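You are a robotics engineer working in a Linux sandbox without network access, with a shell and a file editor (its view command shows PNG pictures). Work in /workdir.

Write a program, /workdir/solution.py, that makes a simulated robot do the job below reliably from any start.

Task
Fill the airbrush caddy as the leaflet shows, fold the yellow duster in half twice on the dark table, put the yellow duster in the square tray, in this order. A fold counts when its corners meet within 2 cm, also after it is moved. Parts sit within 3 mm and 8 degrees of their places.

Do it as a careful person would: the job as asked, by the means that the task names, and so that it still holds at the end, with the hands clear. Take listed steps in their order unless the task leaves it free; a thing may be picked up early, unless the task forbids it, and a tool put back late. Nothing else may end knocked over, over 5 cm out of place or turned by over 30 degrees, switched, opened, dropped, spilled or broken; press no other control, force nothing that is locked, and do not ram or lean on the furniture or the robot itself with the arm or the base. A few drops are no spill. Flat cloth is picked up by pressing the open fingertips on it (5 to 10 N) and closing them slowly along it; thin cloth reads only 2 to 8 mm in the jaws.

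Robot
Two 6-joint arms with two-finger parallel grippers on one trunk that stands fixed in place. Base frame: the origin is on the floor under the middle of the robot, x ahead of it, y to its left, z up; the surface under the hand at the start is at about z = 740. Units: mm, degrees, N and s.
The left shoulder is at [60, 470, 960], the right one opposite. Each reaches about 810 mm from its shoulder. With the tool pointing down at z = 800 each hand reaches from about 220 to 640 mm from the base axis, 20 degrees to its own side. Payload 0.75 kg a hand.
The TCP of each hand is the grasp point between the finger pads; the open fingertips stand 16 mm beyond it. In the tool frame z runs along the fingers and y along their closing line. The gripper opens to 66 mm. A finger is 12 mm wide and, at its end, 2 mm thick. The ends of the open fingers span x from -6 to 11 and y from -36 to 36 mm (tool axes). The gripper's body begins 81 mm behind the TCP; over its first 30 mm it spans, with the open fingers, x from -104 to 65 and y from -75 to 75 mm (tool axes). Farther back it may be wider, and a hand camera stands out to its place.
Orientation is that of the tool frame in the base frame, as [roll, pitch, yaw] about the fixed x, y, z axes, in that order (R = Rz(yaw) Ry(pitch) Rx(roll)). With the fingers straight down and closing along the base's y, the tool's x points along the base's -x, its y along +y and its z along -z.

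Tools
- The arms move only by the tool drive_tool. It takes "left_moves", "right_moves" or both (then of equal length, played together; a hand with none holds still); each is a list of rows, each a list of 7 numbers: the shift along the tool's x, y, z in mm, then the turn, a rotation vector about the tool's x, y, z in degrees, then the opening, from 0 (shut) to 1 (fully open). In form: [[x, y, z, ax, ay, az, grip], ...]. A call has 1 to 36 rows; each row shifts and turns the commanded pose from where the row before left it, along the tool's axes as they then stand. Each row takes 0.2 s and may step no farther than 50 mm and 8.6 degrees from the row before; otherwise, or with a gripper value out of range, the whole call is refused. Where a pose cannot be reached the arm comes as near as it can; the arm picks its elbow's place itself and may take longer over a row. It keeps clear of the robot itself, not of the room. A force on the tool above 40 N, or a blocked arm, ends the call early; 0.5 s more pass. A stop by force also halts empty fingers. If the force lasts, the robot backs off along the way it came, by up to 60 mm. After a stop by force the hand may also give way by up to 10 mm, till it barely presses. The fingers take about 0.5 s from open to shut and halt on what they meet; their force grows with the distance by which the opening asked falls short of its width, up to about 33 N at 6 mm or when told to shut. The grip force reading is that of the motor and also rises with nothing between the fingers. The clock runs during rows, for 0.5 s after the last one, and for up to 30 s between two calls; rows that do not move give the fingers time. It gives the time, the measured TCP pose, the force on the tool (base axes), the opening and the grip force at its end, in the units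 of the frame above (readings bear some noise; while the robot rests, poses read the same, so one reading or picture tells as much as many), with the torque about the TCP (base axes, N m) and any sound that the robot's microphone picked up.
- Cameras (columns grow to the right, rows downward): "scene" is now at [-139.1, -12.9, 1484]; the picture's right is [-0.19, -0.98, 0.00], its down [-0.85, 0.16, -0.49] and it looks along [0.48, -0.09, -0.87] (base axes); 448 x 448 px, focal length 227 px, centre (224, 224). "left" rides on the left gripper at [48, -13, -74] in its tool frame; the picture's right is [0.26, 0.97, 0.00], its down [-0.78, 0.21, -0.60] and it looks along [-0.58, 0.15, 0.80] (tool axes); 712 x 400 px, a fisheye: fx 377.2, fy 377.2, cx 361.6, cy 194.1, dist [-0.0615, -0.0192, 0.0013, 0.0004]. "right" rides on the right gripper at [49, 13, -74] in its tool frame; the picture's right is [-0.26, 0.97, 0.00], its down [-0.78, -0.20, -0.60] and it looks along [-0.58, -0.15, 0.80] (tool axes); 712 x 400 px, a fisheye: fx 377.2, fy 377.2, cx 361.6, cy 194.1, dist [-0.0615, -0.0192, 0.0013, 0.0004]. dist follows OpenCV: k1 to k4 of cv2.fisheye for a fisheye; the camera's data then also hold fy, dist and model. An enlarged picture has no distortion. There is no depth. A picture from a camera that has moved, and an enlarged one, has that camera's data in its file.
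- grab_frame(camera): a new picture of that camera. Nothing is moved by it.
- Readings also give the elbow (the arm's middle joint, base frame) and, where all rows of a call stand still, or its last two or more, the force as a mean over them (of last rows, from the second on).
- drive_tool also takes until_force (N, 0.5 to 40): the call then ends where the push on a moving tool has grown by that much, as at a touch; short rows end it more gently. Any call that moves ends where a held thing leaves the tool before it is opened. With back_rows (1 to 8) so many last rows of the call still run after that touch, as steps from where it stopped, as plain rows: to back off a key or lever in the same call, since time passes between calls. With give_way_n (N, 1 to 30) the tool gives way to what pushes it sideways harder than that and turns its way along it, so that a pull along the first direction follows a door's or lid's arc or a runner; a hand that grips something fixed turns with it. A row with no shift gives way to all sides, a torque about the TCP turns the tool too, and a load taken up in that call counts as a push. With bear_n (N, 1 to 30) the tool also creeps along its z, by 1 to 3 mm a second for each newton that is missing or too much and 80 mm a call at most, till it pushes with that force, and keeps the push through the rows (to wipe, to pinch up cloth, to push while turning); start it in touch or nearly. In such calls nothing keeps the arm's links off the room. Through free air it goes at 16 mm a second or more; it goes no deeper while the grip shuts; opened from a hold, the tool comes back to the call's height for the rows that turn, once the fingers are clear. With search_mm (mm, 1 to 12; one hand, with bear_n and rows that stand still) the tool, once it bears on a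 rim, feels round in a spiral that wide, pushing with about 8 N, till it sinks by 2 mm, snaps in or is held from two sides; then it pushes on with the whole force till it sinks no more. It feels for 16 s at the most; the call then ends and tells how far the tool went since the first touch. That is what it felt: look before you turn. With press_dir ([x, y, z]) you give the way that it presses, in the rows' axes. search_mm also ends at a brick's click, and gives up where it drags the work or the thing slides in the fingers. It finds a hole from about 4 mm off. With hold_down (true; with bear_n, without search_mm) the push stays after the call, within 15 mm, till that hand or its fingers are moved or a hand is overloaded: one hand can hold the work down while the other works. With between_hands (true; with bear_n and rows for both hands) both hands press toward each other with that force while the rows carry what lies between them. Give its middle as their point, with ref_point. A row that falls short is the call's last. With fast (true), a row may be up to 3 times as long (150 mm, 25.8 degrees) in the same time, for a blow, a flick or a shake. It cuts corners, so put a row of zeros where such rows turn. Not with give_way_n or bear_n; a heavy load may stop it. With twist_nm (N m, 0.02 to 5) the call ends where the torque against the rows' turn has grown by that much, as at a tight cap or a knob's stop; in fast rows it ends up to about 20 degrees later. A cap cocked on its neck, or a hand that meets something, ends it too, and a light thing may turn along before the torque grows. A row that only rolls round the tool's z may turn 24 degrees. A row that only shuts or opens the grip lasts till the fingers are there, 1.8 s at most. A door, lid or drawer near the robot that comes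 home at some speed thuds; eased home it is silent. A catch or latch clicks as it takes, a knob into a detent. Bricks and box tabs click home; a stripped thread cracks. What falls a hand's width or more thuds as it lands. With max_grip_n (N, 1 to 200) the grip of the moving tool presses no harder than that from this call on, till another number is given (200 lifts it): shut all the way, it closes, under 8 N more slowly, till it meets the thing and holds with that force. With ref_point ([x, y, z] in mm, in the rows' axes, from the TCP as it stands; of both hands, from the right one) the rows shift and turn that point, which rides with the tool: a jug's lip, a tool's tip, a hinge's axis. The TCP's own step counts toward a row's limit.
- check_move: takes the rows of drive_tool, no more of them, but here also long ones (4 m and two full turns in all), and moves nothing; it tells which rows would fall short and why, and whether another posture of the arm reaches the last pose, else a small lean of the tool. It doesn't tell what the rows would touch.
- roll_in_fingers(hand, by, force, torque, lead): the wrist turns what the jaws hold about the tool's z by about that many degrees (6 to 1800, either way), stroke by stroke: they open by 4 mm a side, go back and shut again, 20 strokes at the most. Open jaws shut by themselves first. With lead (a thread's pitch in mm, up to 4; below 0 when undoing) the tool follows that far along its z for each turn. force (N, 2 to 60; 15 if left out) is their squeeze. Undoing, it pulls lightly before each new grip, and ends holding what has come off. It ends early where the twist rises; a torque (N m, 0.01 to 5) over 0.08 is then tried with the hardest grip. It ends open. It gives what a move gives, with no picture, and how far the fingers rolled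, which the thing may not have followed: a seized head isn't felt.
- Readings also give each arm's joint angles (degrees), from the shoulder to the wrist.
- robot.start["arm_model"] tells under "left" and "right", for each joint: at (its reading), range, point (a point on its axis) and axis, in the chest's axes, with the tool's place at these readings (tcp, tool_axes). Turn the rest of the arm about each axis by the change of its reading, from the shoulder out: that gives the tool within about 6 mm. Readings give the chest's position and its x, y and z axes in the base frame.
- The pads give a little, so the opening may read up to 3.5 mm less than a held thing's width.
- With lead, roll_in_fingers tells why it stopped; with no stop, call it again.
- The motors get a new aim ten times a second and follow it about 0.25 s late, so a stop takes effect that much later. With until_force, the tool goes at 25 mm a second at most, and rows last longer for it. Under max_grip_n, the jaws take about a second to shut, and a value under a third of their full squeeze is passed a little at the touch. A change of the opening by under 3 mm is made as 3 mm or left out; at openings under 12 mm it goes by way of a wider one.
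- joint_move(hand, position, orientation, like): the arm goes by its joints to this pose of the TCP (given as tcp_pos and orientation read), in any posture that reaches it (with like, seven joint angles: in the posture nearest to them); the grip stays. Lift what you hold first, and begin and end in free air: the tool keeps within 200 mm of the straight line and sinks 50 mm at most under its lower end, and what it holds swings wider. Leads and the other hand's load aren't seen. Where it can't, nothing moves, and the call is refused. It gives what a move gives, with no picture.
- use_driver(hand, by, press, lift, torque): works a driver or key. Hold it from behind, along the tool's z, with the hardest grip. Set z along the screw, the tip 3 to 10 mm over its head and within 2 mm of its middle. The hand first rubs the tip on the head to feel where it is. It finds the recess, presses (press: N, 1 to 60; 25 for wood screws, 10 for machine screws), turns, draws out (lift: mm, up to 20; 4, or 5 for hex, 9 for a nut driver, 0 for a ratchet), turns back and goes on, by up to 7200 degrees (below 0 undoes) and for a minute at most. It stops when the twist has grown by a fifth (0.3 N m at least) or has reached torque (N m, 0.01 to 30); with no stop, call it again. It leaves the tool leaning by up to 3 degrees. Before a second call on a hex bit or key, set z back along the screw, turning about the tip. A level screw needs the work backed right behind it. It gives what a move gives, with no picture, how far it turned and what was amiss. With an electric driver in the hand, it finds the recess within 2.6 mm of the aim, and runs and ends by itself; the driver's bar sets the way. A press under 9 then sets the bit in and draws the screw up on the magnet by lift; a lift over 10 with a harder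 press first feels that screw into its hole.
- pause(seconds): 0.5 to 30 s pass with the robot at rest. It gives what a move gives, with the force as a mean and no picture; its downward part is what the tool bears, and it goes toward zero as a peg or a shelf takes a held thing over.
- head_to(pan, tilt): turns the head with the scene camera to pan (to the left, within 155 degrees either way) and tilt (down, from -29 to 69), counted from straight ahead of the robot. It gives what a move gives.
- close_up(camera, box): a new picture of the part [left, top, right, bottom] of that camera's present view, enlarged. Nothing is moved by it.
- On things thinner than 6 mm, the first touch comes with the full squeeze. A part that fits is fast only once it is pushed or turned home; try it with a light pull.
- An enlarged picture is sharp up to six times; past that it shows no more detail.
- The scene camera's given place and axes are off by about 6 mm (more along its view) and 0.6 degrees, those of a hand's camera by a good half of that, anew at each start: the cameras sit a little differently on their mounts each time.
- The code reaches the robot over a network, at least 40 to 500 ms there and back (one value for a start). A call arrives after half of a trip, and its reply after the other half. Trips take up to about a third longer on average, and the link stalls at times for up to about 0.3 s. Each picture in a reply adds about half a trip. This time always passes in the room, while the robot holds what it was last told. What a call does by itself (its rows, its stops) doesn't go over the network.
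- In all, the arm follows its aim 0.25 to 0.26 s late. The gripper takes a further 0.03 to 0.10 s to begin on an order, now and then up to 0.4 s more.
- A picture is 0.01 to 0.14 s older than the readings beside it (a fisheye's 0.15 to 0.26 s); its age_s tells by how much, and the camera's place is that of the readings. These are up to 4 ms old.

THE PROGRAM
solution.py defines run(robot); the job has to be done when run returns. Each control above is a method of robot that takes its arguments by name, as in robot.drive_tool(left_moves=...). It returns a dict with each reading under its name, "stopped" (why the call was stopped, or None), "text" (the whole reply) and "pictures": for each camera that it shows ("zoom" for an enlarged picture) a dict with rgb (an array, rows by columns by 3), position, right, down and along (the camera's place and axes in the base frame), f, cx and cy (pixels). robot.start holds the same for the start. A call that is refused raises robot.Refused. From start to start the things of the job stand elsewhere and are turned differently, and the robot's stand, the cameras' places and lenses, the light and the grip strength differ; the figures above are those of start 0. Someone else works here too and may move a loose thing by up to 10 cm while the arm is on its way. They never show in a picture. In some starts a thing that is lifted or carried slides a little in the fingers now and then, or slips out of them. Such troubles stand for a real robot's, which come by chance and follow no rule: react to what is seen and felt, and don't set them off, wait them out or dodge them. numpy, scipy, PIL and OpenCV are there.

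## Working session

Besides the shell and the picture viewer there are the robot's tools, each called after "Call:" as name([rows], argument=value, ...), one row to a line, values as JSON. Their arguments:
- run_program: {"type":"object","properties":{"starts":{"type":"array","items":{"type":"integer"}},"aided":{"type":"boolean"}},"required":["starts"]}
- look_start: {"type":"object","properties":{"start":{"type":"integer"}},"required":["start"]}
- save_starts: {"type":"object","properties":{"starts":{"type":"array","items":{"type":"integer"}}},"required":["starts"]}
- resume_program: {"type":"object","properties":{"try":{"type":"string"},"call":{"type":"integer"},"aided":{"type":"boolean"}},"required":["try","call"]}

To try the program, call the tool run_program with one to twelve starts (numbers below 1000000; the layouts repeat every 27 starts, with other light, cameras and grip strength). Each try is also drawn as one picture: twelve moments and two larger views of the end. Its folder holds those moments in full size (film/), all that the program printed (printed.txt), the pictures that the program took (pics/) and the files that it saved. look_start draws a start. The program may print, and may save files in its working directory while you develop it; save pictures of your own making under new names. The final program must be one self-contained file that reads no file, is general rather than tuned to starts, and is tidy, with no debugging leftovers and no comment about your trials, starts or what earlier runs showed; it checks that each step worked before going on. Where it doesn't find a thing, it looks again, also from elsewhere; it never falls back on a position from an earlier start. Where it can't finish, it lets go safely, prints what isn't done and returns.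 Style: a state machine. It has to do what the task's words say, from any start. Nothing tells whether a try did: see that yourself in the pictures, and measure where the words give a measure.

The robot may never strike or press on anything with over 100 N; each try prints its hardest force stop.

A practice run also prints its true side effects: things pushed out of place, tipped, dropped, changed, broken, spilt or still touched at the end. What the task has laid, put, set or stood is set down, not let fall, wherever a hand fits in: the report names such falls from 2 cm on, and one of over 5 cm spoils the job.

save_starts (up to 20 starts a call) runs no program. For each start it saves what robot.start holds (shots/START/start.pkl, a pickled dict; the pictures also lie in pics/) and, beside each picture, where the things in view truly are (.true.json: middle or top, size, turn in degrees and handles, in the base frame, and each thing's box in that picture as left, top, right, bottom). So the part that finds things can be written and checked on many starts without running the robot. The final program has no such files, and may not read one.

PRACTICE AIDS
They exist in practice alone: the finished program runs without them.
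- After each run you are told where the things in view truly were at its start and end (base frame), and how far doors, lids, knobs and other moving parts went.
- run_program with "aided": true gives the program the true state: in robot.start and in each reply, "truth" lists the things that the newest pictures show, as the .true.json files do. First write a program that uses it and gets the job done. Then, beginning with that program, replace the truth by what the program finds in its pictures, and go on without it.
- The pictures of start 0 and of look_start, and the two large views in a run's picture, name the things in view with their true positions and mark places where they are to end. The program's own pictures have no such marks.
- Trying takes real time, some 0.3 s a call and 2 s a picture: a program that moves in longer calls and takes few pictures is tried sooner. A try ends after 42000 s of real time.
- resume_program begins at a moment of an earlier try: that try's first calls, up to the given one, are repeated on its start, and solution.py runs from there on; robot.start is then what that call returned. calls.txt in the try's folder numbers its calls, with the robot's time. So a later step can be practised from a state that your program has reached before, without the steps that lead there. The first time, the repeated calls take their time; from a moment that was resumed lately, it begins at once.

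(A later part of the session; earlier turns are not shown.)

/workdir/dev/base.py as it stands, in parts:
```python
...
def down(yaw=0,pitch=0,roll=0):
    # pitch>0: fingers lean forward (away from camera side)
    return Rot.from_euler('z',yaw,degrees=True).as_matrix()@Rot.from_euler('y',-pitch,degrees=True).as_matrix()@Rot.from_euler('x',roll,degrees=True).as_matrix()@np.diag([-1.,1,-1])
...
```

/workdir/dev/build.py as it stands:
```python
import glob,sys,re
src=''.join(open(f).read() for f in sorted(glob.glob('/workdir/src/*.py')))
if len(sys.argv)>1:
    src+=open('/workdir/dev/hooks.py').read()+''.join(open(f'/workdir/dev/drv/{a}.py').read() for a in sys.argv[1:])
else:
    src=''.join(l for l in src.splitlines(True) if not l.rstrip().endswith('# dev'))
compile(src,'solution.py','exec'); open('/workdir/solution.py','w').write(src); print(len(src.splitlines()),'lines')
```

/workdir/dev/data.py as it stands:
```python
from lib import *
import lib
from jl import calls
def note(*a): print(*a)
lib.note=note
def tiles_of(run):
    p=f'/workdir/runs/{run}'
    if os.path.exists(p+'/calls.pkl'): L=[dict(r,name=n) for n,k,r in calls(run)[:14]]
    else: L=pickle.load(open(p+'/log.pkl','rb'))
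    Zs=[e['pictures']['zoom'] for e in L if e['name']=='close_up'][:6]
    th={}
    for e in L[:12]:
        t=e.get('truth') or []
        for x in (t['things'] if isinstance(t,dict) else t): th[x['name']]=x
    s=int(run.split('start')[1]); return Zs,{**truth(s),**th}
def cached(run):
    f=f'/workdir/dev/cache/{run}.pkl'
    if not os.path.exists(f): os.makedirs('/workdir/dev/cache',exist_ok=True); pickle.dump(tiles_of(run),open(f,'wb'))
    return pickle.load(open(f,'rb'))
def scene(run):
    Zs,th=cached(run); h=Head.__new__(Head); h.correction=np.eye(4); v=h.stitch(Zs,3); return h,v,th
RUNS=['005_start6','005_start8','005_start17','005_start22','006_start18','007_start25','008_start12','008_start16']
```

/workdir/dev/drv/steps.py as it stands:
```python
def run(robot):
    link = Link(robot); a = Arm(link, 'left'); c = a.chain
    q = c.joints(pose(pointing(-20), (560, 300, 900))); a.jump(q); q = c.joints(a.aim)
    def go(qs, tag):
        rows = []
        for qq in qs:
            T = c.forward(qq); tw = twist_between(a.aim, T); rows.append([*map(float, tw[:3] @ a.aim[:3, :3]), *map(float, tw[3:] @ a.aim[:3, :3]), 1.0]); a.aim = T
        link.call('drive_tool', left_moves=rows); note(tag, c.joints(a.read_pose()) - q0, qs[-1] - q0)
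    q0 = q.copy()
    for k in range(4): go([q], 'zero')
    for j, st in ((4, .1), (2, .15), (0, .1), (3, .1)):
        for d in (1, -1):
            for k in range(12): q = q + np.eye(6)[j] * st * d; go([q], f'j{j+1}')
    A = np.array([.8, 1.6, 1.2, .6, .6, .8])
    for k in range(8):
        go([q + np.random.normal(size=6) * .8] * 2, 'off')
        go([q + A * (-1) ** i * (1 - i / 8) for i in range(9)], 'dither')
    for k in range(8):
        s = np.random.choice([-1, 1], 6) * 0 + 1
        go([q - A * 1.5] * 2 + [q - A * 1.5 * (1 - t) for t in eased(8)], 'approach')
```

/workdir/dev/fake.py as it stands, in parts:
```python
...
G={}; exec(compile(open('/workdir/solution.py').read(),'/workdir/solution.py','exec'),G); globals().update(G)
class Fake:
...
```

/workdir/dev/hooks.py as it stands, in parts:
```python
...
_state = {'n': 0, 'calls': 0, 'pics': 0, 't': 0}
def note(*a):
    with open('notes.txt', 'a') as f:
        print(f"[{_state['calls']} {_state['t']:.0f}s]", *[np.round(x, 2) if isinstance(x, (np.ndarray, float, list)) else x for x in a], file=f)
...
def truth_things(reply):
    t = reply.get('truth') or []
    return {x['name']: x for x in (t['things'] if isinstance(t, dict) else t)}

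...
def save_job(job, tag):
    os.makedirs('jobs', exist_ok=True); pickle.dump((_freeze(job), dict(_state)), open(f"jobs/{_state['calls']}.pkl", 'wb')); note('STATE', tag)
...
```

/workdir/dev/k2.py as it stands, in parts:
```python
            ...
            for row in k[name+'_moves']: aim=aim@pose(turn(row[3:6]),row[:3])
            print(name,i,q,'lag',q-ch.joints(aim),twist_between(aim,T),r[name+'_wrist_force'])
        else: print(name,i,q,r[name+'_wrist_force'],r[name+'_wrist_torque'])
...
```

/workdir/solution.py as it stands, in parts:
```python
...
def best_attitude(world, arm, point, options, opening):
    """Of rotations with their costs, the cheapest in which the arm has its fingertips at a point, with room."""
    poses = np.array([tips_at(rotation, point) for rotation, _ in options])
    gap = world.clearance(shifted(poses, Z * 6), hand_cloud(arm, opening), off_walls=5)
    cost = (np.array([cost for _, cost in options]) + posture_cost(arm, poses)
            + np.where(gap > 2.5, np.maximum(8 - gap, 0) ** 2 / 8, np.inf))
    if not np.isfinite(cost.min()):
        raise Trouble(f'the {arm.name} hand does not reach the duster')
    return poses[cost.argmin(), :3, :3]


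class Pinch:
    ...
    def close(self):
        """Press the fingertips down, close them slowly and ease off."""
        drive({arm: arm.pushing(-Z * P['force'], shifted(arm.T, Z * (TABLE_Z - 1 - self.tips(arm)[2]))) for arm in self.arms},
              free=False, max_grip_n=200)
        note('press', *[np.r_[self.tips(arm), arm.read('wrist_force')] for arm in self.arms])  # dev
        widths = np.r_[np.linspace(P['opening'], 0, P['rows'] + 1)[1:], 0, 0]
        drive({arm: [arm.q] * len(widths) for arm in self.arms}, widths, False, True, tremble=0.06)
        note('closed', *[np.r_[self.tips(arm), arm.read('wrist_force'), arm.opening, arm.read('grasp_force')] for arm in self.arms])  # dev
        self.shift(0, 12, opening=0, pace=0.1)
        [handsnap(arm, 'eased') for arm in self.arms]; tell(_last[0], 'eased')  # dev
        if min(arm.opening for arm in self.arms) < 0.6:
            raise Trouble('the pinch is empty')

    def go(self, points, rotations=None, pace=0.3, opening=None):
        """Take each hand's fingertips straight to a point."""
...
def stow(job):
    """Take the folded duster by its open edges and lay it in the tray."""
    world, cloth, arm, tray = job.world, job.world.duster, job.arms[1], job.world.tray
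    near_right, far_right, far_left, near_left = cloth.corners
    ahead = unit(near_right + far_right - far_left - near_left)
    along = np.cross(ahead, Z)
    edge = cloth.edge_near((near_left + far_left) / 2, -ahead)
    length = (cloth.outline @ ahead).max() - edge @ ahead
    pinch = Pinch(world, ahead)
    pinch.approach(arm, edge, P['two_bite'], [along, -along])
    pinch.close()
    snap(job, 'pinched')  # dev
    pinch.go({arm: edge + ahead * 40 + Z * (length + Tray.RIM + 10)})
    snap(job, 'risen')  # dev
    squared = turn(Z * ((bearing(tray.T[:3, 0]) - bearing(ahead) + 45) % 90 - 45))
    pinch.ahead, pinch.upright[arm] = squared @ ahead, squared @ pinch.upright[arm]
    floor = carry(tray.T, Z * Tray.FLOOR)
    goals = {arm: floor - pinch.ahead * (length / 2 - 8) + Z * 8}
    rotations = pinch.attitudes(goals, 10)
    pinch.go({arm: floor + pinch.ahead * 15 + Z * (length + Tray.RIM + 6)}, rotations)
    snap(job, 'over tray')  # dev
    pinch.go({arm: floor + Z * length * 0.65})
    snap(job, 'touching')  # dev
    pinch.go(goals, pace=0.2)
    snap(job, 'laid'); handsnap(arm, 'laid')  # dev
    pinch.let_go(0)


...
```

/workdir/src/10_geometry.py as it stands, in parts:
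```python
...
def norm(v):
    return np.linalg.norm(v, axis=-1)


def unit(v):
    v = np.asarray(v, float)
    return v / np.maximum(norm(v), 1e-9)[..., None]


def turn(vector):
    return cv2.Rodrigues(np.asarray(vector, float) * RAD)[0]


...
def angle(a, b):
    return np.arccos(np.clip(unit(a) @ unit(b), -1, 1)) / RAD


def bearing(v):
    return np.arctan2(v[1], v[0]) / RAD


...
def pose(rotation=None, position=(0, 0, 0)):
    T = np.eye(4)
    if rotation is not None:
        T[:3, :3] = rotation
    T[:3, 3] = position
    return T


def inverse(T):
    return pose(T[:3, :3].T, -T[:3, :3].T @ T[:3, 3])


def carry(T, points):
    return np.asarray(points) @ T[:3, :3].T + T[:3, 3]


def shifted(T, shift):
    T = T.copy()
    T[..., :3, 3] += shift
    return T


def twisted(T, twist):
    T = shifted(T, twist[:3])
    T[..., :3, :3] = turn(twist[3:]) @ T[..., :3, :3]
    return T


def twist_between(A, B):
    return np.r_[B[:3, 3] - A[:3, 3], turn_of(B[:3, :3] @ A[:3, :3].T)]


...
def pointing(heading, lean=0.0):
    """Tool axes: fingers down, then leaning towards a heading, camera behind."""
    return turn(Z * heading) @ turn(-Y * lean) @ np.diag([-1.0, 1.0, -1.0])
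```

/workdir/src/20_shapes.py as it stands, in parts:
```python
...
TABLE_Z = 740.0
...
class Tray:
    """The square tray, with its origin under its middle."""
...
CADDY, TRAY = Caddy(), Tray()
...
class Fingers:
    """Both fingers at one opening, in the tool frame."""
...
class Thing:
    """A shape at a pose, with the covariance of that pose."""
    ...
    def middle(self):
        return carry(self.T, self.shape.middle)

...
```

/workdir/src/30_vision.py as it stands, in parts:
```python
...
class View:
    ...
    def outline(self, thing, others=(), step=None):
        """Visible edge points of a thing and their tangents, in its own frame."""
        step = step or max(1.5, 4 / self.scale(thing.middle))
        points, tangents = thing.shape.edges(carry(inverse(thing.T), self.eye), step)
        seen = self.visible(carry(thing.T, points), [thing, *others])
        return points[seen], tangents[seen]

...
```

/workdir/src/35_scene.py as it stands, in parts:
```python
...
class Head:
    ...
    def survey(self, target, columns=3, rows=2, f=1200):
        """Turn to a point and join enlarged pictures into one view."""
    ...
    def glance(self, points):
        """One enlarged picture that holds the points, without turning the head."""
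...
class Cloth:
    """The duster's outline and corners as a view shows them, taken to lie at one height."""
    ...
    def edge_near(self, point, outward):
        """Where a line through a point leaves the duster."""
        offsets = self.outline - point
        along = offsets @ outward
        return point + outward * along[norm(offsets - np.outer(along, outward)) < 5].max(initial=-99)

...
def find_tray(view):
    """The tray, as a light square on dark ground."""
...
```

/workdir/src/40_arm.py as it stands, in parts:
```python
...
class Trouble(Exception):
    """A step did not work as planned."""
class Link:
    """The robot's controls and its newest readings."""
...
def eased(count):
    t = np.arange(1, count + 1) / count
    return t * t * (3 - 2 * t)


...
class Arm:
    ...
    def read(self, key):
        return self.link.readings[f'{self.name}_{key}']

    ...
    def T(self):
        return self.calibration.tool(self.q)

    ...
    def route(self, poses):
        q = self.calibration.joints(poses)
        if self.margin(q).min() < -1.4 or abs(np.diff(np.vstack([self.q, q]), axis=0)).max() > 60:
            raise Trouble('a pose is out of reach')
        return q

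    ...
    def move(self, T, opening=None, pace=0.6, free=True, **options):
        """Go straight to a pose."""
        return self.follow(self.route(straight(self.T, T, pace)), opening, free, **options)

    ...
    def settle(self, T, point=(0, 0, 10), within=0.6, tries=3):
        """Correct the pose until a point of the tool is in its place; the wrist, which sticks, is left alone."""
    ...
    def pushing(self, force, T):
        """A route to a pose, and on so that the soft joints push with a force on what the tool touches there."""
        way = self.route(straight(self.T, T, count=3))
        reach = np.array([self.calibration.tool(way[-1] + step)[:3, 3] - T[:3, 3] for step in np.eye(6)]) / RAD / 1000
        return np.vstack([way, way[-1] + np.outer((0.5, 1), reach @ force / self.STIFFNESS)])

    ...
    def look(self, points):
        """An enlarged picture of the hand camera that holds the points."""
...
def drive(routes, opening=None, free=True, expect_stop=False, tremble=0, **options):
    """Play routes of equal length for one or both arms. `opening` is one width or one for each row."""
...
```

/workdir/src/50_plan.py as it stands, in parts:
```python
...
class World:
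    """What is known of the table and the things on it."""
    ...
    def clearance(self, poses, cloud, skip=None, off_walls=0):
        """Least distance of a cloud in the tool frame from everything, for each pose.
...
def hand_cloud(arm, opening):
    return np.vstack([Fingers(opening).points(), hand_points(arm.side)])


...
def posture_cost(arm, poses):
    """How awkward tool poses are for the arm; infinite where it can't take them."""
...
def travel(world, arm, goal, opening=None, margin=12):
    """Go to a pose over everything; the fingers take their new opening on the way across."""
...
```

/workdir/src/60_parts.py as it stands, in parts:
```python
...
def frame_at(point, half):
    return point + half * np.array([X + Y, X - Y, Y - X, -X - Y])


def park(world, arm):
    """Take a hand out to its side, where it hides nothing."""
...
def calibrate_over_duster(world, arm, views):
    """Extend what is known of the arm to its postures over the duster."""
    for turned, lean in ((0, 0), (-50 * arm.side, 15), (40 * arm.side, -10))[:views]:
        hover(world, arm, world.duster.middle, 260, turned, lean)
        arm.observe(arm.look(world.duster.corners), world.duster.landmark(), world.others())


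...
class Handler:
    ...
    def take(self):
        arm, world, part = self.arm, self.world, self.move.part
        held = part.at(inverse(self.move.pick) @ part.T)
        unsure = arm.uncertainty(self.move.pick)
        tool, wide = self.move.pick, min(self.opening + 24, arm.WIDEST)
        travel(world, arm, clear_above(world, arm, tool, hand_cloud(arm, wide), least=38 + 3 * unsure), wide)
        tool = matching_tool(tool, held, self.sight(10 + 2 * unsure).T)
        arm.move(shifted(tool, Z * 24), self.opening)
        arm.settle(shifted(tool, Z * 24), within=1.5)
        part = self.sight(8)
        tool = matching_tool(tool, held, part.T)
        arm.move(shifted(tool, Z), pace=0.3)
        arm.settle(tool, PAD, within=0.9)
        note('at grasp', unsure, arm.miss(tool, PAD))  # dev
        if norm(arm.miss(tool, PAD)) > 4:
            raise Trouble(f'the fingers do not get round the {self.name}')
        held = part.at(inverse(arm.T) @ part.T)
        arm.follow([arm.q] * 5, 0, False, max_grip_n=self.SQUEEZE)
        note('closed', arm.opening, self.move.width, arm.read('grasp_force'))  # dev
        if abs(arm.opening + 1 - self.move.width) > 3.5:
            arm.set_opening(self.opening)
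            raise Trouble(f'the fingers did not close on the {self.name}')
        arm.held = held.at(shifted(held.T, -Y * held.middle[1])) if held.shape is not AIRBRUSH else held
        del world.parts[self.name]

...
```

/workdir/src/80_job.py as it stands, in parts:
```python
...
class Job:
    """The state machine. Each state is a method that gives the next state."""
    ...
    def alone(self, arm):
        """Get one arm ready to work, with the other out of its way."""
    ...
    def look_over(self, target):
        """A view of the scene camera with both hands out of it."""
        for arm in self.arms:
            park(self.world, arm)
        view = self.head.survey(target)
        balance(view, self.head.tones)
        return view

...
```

```bash
cd /workdir; cp src/70_cloth.py dev/old_cloth_corner_over.py; cat > src/70_cloth.py <<'E'


# ------------------------------------------------------ handling the duster

TIP = np.array([3.5, 0, Fingers.TIP])       # the middle of the fingertips
P = dict(opening=30, two_opening=36, inset=30, force=2, rows=10, lean=0, stroke=15, bite=24, tilt=8, stow_opening=32, drag=50, two_off=0)  # dev


def tips_at(rotation, point):
    return pose(rotation, point - rotation @ TIP)


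def best_attitude(world, arm, point, options, opening):
    """Of rotations with their costs, the cheapest in which the arm has its fingertips at a point, with room."""
    poses = np.array([tips_at(rotation, point) for rotation, _ in options])
    gap = world.clearance(shifted(poses, Z * 6), hand_cloud(arm, opening), off_walls=5)
    cost = (np.array([cost for _, cost in options]) + posture_cost(arm, poses)
            + np.where(gap > 2.5, np.maximum(8 - gap, 0) ** 2 / 8, np.inf))
    if not np.isfinite(cost.min()):
        raise Trouble(f'the {arm.name} hand does not reach the duster')
    return poses[cost.argmin(), :3, :3]


class Pinch:
    """One or two hands that hold the duster by a ridge. The fingers close along `ahead`, the way it is laid down."""

    def __init__(self, world, ahead, opening):
        self.world, self.ahead, self.opening, self.upright = world, ahead, opening, {}

    @property
    def arms(self):
        return list(self.upright)

    def tips(self, arm):
        return carry(arm.T, TIP)

    def approach(self, arm, point, cameras, tilt=0):
        """Bring the open fingers over a point of the table; with a tilt, the finger ahead is the lower one."""
        point = point * (1, 1, 0) + Z * TABLE_Z
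        tilted = turn(np.cross(Z, self.ahead) * tilt)
        options = [(tilted @ turn(self.ahead * lean) @ pointing(bearing(-camera)), (lean / 12) ** 2)
                   for camera in cameras for lean in range(-40, 41, 4)]
        rotation = best_attitude(self.world, arm, point + Z * 2, options, self.opening)
        self.upright[arm] = pointing(bearing(np.cross(self.ahead, Z) * np.sign(-rotation[:, 0] @ np.cross(self.ahead, Z))))
        point = point + Z * (5 * abs(rotation[2, 0]) + self.opening / 2 * abs(rotation[2, 1]))
        travel(self.world, arm, tips_at(rotation, point + Z * 26), self.opening)
        arm.move(tips_at(rotation, point + Z * 9), pace=0.3)
        arm.settle(tips_at(rotation, point + Z * 8), TIP, 1.0, 2)
        note('approach', arm.name, point, self.tips(arm), arm.T[:3, :3].ravel(), arm.q)  # dev

    def close(self):
        """Press the fingertips down, close them slowly and ease off."""
        drive({arm: arm.pushing(-Z * P['force'], shifted(arm.T, Z * (TABLE_Z - 1 - self.tips(arm)[2]))) for arm in self.arms},
              free=False, max_grip_n=200)
        note('press', *[np.r_[self.tips(arm), arm.read('wrist_force')] for arm in self.arms])  # dev
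        widths = np.r_[np.linspace(self.opening, 0, P['rows'] + 1)[1:], 0, 0]
        drive({arm: [arm.q] * len(widths) for arm in self.arms}, widths, False, True, tremble=0.06)
        note('closed', *[np.r_[self.tips(arm), arm.read('wrist_force'), arm.opening, arm.read('grasp_force')] for arm in self.arms])  # dev
        self.shift(0, 14, opening=0, pace=0.15)
        [handsnap(arm, 'eased') for arm in self.arms]; snap(_job[0], 'eased')  # dev
        if min(arm.opening for arm in self.arms) < 0.6:
            raise Trouble('the pinch is empty')

    def through(self, ways, pace=0.4, opening=None):
        """Take each hand through tool poses, without a halt between them."""
        tip, routes = pose(position=TIP), {}
        ways = {arm: [T @ tip for T in [arm.T, *way]] for arm, way in ways.items()}
        lengths = np.max([[max(norm(twist[:3]) / 45, norm(twist[3:]) / 8, 0.01) for twist in map(twist_between, way, way[1:])]
                          for way in ways.values()], 0)
        marks = np.r_[0, np.cumsum(lengths)]
        shares = np.interp(eased(int(2 + 1.5 * marks[-1] / pace)) * marks[-1], marks, np.arange(len(marks)))
        legs = np.minimum(shares.astype(int), len(lengths) - 1)
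        for arm, way in ways.items():
            poses = [twisted(way[leg], twist_between(way[leg], way[leg + 1]) * (share - leg)) for leg, share in zip(legs, shares)]
            routes[arm] = arm.route(np.array(poses) @ inverse(tip))
        drive(routes, opening, False)
        note('through', *[np.r_[self.tips(arm) - ways[arm][-1][:3, 3], arm.opening] for arm in self.arms])  # dev

    def shift(self, ahead, up, **options):
        self.through({arm: [shifted(arm.T, self.ahead * ahead + Z * up)] for arm in self.arms}, **options)

    def tool(self, arm, point, wish=0):
        """How a hand is to stand with its fingertips at a point; it would like to trail them by `wish` degrees."""
        across = np.cross(Z, self.ahead)
        return tips_at(best_attitude(self.world, arm, point, [
            (turn(across * back) @ turn(self.ahead * lean) @ self.upright[arm], (lean / 20) ** 2 + ((back - wish) / 20) ** 2)
            for lean in range(-45, 46, 5) for back in range(-40, 51, 5)], 20), point)

    def over(self, ends, hang):
        """Tool poses from which a cloth that hangs this far is laid down to its ends."""
        return {arm: self.tool(arm, end - self.ahead * (hang - 20 + P['drag']) + Z * (hang + 14), P['lean']) for arm, end in ends.items()}

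    def lay(self, ends, hang):
        """Trail the hanging cloth down until the fingertips are at their ends, and let go."""
        self.through({arm: [self.tool(arm, end - self.ahead * (hang - 20) + Z * (hang - 15), P['lean']),
                            self.tool(arm, end + Z * 5, P['lean'])] for arm, end in ends.items()}, pace=0.35)
        snap(_job[0], 'laid'); [handsnap(arm, 'laid') for arm in self.arms]  # dev
        drive({arm: [arm.q] * 2 for arm in self.arms}, np.array([12, 22]), False)
        self.through({arm: [shifted(arm.T, self.ahead * P['stroke'] + Z * up) for up in (16, 70)] for arm in self.arms})


def fold_near(job):
    """Lift the duster by its middle line with both hands and lay it down with the crease towards the robot."""
    world, cloth, (left, right) = job.world, job.world.duster, job.arms
    near_right, far_right, far_left, near_left = cloth.corners
    ahead = unit(near_right + near_left - far_right - far_left)
    inward = {left: np.cross(Z, ahead), right: np.cross(ahead, Z)}
    sides = {left: (near_left + far_left) / 2, right: (near_right + far_right) / 2}
    points = {arm: cloth.edge_near(sides[arm], -inward[arm]) + inward[arm] * P['inset'] for arm in job.arms}
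    hang = (near_right + near_left - far_right - far_left) @ ahead / 4 - P['opening'] / 2
    pinch = Pinch(world, ahead, P['opening'])
    for arm in job.arms:
        pinch.approach(arm, points[arm], [inward[arm]])
    pinch.close()
    ends = {arm: points[arm] + ahead * (hang - 8) for arm in job.arms}
    over = pinch.over(ends, hang)
    pinch.through({arm: [pinch.tool(arm, points[arm] + Z * hang * 0.7), over[arm]] for arm in job.arms})
    snap(job, 'risen')  # dev
    pinch.lay(ends, hang)


def fold_right(job):
    """Lift the halved duster by its middle and lay it down with the new crease to the right."""
    world, cloth, arm = job.world, job.world.duster, job.arms[1]
    near_right, far_right, far_left, near_left = cloth.corners
    ahead = unit(near_right + far_right - far_left - near_left)
    along = np.cross(Z, ahead)
    point = cloth.corners.mean(0) + along * P['two_off']
    hang = (near_right + far_right - far_left - near_left) @ ahead / 4 - P['two_opening'] / 2
    pinch = Pinch(world, ahead, P['two_opening'])
    pinch.approach(arm, point, [along, -along])
    pinch.close()
    ends = {arm: point + ahead * (hang - 40)}
    pinch.through({arm: [pinch.tool(arm, point + Z * hang * 0.8), pinch.over(ends, hang)[arm]]})
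    snap(job, 'risen')  # dev
    pinch.lay(ends, hang)


def stow(job):
    """Take the folded duster by its last crease and lay it in the tray."""
    world, cloth, arm, tray = job.world, job.world.duster, job.arms[1], job.world.tray
    near_right, far_right, far_left, near_left = cloth.corners
    ahead = unit(near_right + far_right - far_left - near_left)
    along = np.cross(Z, ahead)
    edge = cloth.edge_near((near_right + far_right) / 2, ahead)
    length = edge @ ahead - (cloth.outline @ ahead).min()
    hang = length - P['bite']
    pinch = Pinch(world, ahead, P['stow_opening'])
    point = edge - ahead * (P['bite'] - P['stow_opening'] / 2)
    pinch.approach(arm, point, [along, -along], P['tilt'])
    handsnap(arm, 'before')  # dev
    pinch.close()
    height = hang + Tray.RIM + 12
    rise = [pinch.tool(arm, point + Z * height)]
    squared = turn(Z * ((bearing(tray.T[:3, 0]) - bearing(ahead) + 45) % 90 - 45))
    pinch.ahead, pinch.upright[arm] = squared @ ahead, squared @ pinch.upright[arm]
    ends = {arm: carry(tray.T, Z * (Tray.FLOOR + 3)) + pinch.ahead * (length / 2 - P['bite'] + 12)}
    over = pinch.over(ends, hang)[arm]
    pinch.through({arm: [*rise, shifted(over, Z * (height + TABLE_Z - carry(over, TIP)[2]))]})
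    _state['tray'] = 1; snap(job, 'over tray')  # dev
    pinch.through({arm: [over]})
    pinch.lay(ends, hang)
E
cat > dev/drv/util.py <<'E'

def dump(rgb, tag):
    _state['n'] += 1; os.makedirs('ov', exist_ok=True); name = f"{_state['calls']:03d}_{_state['n']:03d}"
    im = rgb[:, :, ::-1].copy(); cv2.putText(im, name + ' ' + tag, (5, 22), 0, .6, (0, 255, 0), 2); cv2.imwrite(f'ov/{name}_c_{tag.replace(" ", "_")}.jpg', im)
def tell(r, tag):
    d = truth_things(r).get('yellow duster')
    if d:
        c = np.array(d['own_corners'])
        note('TRUTH', tag, str(c.astype(int).tolist()), d.get('lies_open'), d.get('top_z'), 'pairs', norm(c[0] - c[3]), norm(c[1] - c[2]), 'all', norm(c[:, None] - c).max())
def handsnap(arm, tag, points=None):
    v = arm.look(frame_at(carry(arm.T, (0, 0, 16)), 55) if points is None else points); dump(v.rgb, tag); return v
def cloth_look(job, tag):
    view = job.look_over(job.world.duster.middle - 100 * Y); tell(_last[0], tag)
    pickle.dump(dict(rgb=view.rgb, f=view.f, centre=view.centre, T=view.T, balance=view.balance), open(f'{tag}.pkl', 'wb'))
    job.world.duster = d = Cloth(view); note('cloth', d.corners[:, :2].ravel(), d.area, d.whole)
    dump(job.head.glance(frame_at(d.middle, 140)).rgb, tag); return view
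_last = [None]; _job = [None]; _call2 = Link.call
def _keep(self, c, **k):
    _last[0] = r = _call2(self, c, **k); return r
Link.call = _keep
def snap(job, tag, half=160):
    dump(job.head.glance(frame_at((job.world.tray.middle if 'tray' in _state else job.world.duster.middle) + 40 * Z - 20 * X, half)).rgb, tag); tell(_last[0], tag)
def wall(tag): note('WALL', tag, time.strftime('%H:%M:%S'))
def cloth_all(job):
    world = job.world; L, R = job.arms; _job[0] = job; wall('cloth')
    world.tray = find_tray(cloth_look(job, 'flat')); save_job(job, 'flat')
    fold_near(job); cloth_look(job, 'half'); save_job(job, 'half'); wall('half')
    fold_right(job); cloth_look(job, 'quarter'); save_job(job, 'quarter'); wall('quarter')
    stow(job); cloth_look(job, 'stowed'); wall('end')
def clear_duster(robot):
    wall('start'); job = Job(robot); job.survey(); d = job.world.duster
    hull = cv2.convexHull(np.float32(d.outline[:, :2]))
    on = [n for n, p in job.world.parts.items() if cv2.pointPolygonTest(hull, tuple(map(float, p.middle[:2])), True) > -38]
    note('ON', str(on))
    Job.waiting = property(lambda self: [n for n in self.PARTS if n in on and n not in self.placed and self.failures[n] < 4])
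    job.run(job.fill); cloth_look(job, 'cleared')
    job.alone(job.arms[0]); calibrate_over_duster(job.world, job.arms[0], 2); job.alone(job.arms[1])
    return job
E
cat > dev/drv/c3.py <<'E'

def run(robot):
    k = int(os.getcwd().split('start')[-1]) // 27
    P.update([dict(), dict(opening=22, two_opening=28, bite=18, stow_opening=26), dict(inset=18, lean=25, tilt=0, two_off=-20),
              dict(inset=50, lean=25, opening=38, two_opening=44, bite=32, stow_opening=40),
              dict(opening=24, two_opening=30, lean=40, tilt=16, stroke=0, two_off=15), dict(force=1, stroke=30, drag=70, tilt=4)][k - 1])
    note('P', str(P))
    cloth_all(clear_duster(robot))
E
python dev/build.py util c3; cat dev/fake.py | head -70; cat dev/t6.py
```

```text
2374 lines
import pickle,json,sys,os,time
os.environ.setdefault('OPENBLAS_NUM_THREADS','1')
os.makedirs('/tmp/fake',exist_ok=True); os.chdir('/tmp/fake'); open('notes.txt','w')
G={}; exec(compile(open('/workdir/solution.py').read(),'/workdir/solution.py','exec'),G); globals().update(G)
class Fake:
    class Refused(Exception): pass
    def __init__(s,run):
        n=int(run.split('start')[1])%27; s.tiles=pickle.load(open(f'/workdir/dev/cache/{run}.pkl','rb'))[0]; s.k=-1
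        s.start=pickle.load(open(f'/workdir/shots/{n}/start.pkl','rb')); s.r={k:v for k,v in s.start.items() if k!='pictures'}; s.aim={}; s.t=0; s.width=10; s.pics=0
        s.truth=[t for c in('scene','left','right') for t in json.load(open(f'/workdir/shots/{n}/pics/000_{c}.true.json'))['things']]
    def put(s,h,T):
        c=Chain(1 if h=='left' else -1); s.aim[h]=T; q=c.joints(T); assert abs(c.forward(q)-T).max()<8,('reach',q)
        old=np.delete(s.r[h+'_joint angles'],2); w=np.array([.3,.7,.5,.25,.15,.35]); b=np.array([0,1.2,.5,0,0,0])
        s.r[h+'_joint angles']=np.insert(np.clip(old,q+b-w,q+b+w),2,0)
    def rep(s,**k): return dict(s.r,stopped=None,text='',time_s=s.t,truth=s.truth,**k)
    def joint_move(s,hand,position,orientation,like=None): s.t+=2; s.put(hand,pose(Rotation.from_euler('xyz',orientation,degrees=True).as_matrix(),position)); return s.rep()
    def head_to(s,**k): return s.rep()
    def grab_frame(s,camera): return s.rep(pictures=s.start['pictures'])
    def close_up(s,camera,box):
        if camera=='scene': s.k+=1; return s.rep(pictures={'zoom':s.tiles[s.k%6]})
        s.pics+=1; s.t+=.5; return s.rep(pictures={'zoom':dict(s.start['pictures'][camera],rgb=np.zeros((712,712,3),'u1'),cx=356,cy=356)})
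    def drive_tool(s,**k):
        for h in('left','right'):
            rows=k.get(h+'_moves',[]); assert len(rows)<=36
            for r in rows:
                assert norm(r[:3])<=50 and norm(r[3:6])<=8.6
                s.put(h,s.aim[h]@pose(turn(r[3:6]),r[:3])); s.r[h+'_opening']=r[6]*66 or s.width
        s.t+=.2*max(len(k.get(h+'_moves',[])) for h in('left','right'))+.8
        return s.rep()
real=G['_search']
G['search']=lambda thing,view,doubt,others=():Fit(thing.T,np.eye(6)*50,1.,100)
em=View.edge_match
View.edge_match=lambda s,t,o=():em(s,t,o) if s.hand is None else 1
def ex(world,arm,name): hover(world,arm,world.parts[name].middle,130+world.parts[name].shape.reach); p=world.parts[name]; p.plain=True; p.T=pose(turn(Z*bearing(p.T[:3,0])),(*p.T[:2,3],756.3)) if name=='airbrush' and ex.n else p.T; ex.n+=name=='airbrush'
G['examine']=ex
G['pickle']=type('P',(),{'dump':lambda *a:0}); G['board_tones']=lambda v,w,f=board_tones:f(v,w) if v.hand is None else None; G['balance']=lambda v,r:setattr(v,'balance',r)
init=Handler.__init__
def hi(s,w,m): init(s,w,m); s.arm.link.robot.width=m.width
Handler.__init__=hi
if __name__=='__main__':
    for n in sys.argv[1:]:
        ex.n=0; note('=====',n); f=Fake(n); t=time.time(); G['run'](f); print(n,'sim',round(f.t),'pics',f.pics,'cpu',round(time.time()-t))
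from data import *
import time
ims=[]
for r in sys.argv[1:] or RUNS:
    h,v,th=scene(r); b=np.array(th['airbrush project board']['centre']); t0=time.time()
    T=h.level(v,find_caddy(v)); W=T@inverse(pose(None,(b[0]+91,b[1],750))); w=World(T); balance(v,w); t1=time.time()
    F=Finder(v,w); found=F.find(['airbrush',*KIT]); print(r,'time',round(t1-t0,1),round(time.time()-t1,1))
    for n in ['airbrush',*KIT]:
        x=th[n]; c=carry(W,x['centre'])
        if n not in found: print('   MISSING',n,x['tilt'],[(round(m,2),t.why) for m,t in F.all if t.name==n and norm(t.middle-c)<15][:2]); continue
        p=found[n]; m=p.middle+(p.T[:3,1]*12.85 if n=='airbrush' else 0); tilt=angle(p.T[:3,2],Z)
        rival=max([(mm,) for mm,t in F.all if t.name==n and norm(t.middle-p.middle)>12]+[(0,)])[0]
        alt=max([mm for mm,t in F.all if t.name==n and norm(t.middle-p.middle)<12 and angle(t.T[:3,2],p.T[:3,2])>30]+[0])
        if norm(m-c)>3 or abs(tilt-x['tilt'])>4 or p.merit<.8 or max(rival,alt)>p.merit-.15: print('  ',n,'err',m-c,'tilt',round(tilt),x['tilt'],'head',round(bearing(p.T[:3,2])),'merit',round(p.merit,2),np.round(p.why,2),'rival',round(rival,2),'alt',round(alt,2))
    ims.append(draw(v,list(found.values()))[150:700,150:1150])
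sheet(ims[:6],2,(1000,550))
if len(sys.argv)==2:
    ims=[]
    for n in os.environ.get('N','small,brass,needle').split(','):
        for m,t in sorted([x for x in F.all if x[1].name.startswith(n)],key=lambda x:-x[0])[:8]:
            u=v.project(t.middle); k=t.shape.reach*1.5+12; im=draw(v,[t],k=3,box=np.r_[u-k,u+k]); im=cv2.resize(im,(240,240)); cv2.putText(im,f'{m:.2f} {np.round(t.why,2)}',(2,14),0,.45,(0,0,255),1);cv2.putText(im,f'{t.middle.round()}',(2,230),0,.45,(0,0,255),1); ims.append(im)
        ims+=[ims[0]*0]*(-len(ims)%8)
    sheet(ims,8,(240,240))
```

```bash
cd /workdir/dev; cat > dry_cloth.py <<'E'
from fake import *
def fake_cloth(c,sx,sy):
    d=object.__new__(Cloth); k=np.array([(-1,-1,0),(1,-1,0),(1,1,0),(-1,1,0)])*(sx/2,sy/2,0)@turn(Z*-1.3).T+(*c,741); d.corners=k; d.middle=k.mean(0); d.area=sx*sy; d.whole=True
    d.outline=np.vstack([np.linspace(k[i],k[(i+1)%4],200) for i in range(4)]); d.heading=-1.3; return d
G['snap']=G['handsnap']=G['dump']=lambda *a,**k:None
log=[]
th=Pinch.through
def thr(s,ways,*a,**k):
    th(s,ways,*a,**k); log.append(' '.join(f"{a.name[0]}{s.tips(a).round().astype(int)}{angle(a.T[:3,2],-Z):.0f}" for a in s.arms))
Pinch.through=thr
for c in [(422,-24),(422,-174),(472,-174),(522,-124),(534,-97),(522,26),(422,27)]:
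    f=Fake('003_start0'); f.width=2; job=Job(f); G['_job'][0]=job
    job.world=w=World(pose(None,(c[0]+130,c[1]+314,750))); w.tray=Thing('tray',TRAY,pose(None,(c[0],c[1]-271,740)))
    for a in job.arms: park(None,a)
    log.clear()
    try:
        w.duster=fake_cloth(c,263,260); fold_near(job); [park(w,a) for a in job.arms]
        w.duster=fake_cloth((c[0]-58,c[1]),130,260); fold_right(job); [park(w,a) for a in job.arms]
        w.duster=fake_cloth((c[0]-58,c[1]-25),130,128); stow(job); [park(w,a) for a in job.arms]
    except Trouble as t: log.append('TROUBLE '+str(t))
    print(c,round(f.t),' | '.join(log))
E
ls cache | head -3; python dry_cloth.py
```

```text
005_start17.pkl
005_start22.pkl
005_start6.pklTraceback (most recent call last):
  File "/workdir/dev/dry_cloth.py", line 12, in <module>
    f=Fake('003_start0'); f.width=2; job=Job(f); G['_job'][0]=job
  File "/workdir/dev/fake.py", line 8, in __init__
    n=int(run.split('start')[1])%27; s.tiles=pickle.load(open(f'/workdir/dev/cache/{run}.pkl','rb'))[0]; s.k=-1
                                                         ~~~~^^^^^^^^^^^^^^^^^^^^^^^^^^^^^^^^^^^^^^
FileNotFoundError: [Errno 2] No such file or directory: '/workdir/dev/cache/003_start0.pkl'
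```

```bash
cd /workdir/dev; sed -i 's/003_start0/005_start6/' dry_cloth.py; python dry_cloth.py
```

```text
(422, -24) 121 l[421  80 744]1 r[ 416 -127  745]1 | l[462  75 871]0 r[ 458 -125  871]0 | l[316  78 746]0 r[ 311 -121  746]0 | l[301  79 816]0 r[ 296 -121  816]0 | r[361 -28 744]1 | r[366  46 867]5 | r[362 -96 746]0 | r[ 362 -111  816]0 | r[ 359 -109  746]7 | r[ 422 -213  878]0 | r[ 422 -213  865]0 | r[ 422 -347  752]0 | r[ 422 -362  822]0
(422, -174) 116 l[420 -69 740]23 r[ 416 -276  748]1 | l[462 -75 871]25 r[ 458 -275  871]0 | l[316 -72 746]5 r[ 311 -271  746]5 | l[301 -72 816]5 r[ 297 -271  816]5 | r[ 361 -177  748]1 | r[ 366 -104  867]0 | r[ 362 -246  746]0 | r[ 362 -261  816]0 | r[ 359 -257  749]8 | r[ 422 -363  878]0 | r[ 422 -363  865]0 | r[ 422 -497  752]0 | r[ 422 -512  822]0
(472, -174) 117 l[470 -69 738]39 r[ 466 -276  747]1 | l[512 -75 871]32 r[ 508 -275  871]0 | l[366 -72 746]11 r[ 361 -271  746]5 | l[351 -71 816]11 r[ 347 -271  816]5 | r[ 410 -177  747]1 | r[ 416 -104  867]0 | r[ 412 -246  746]0 | r[ 412 -261  816]0 | r[ 409 -257  748]8 | r[ 472 -363  878]0 | r[ 472 -363  865]0 | r[ 472 -497  752]0 | r[ 472 -512  822]0
(522, -124) 4 TROUBLE the left hand does not reach the duster
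(534, -97) 120 l[531   7 739]39 r[ 527 -200  744]1 | l[574   2 871]29 r[ 570 -198  871]0 | l[428   5 746]5 r[ 423 -194  746]0 | l[413   6 816]5 r[ 409 -194  816]0 | r[ 472 -101  743]1 | r[478 -27 867]7 | r[ 474 -169  746]0 | r[ 474 -184  816]0 | r[ 470 -181  745]7 | r[ 534 -286  878]0 | r[ 534 -286  865]0 | r[ 534 -420  752]0 | r[ 534 -435  822]0
(522, 26) 130 l[520 129 742]1 r[515 -77 741]7 | l[562 125 871]7 r[558 -75 872]14 | l[416 128 746]0 r[411 -71 746]0 | l[401 129 816]0 r[396 -71 816]0 | r[461  21 740]23 | r[466  96 867]29 | r[462 -46 746]0 | r[462 -61 816]0 | r[459 -59 743]7 | r[ 522 -163  878]0 | r[ 522 -163  865]0 | r[ 522 -297  752]0 | r[ 522 -312  822]0
(422, 27) 122 l[421 130 745]1 r[416 -77 744]1 | l[462 126 871]0 r[458 -74 871]0 | l[316 129 746]0 r[311 -70 746]0 | l[301 130 816]0 r[296 -70 816]0 | r[361  22 743]4 | r[366  97 867]16 | r[362 -45 746]0 | r[362 -60 816]0 | r[359 -58 745]7 | r[ 422 -162  878]0 | r[ 422 -162  865]0 | r[ 422 -296  752]0 | r[ 422 -311  822]0
```

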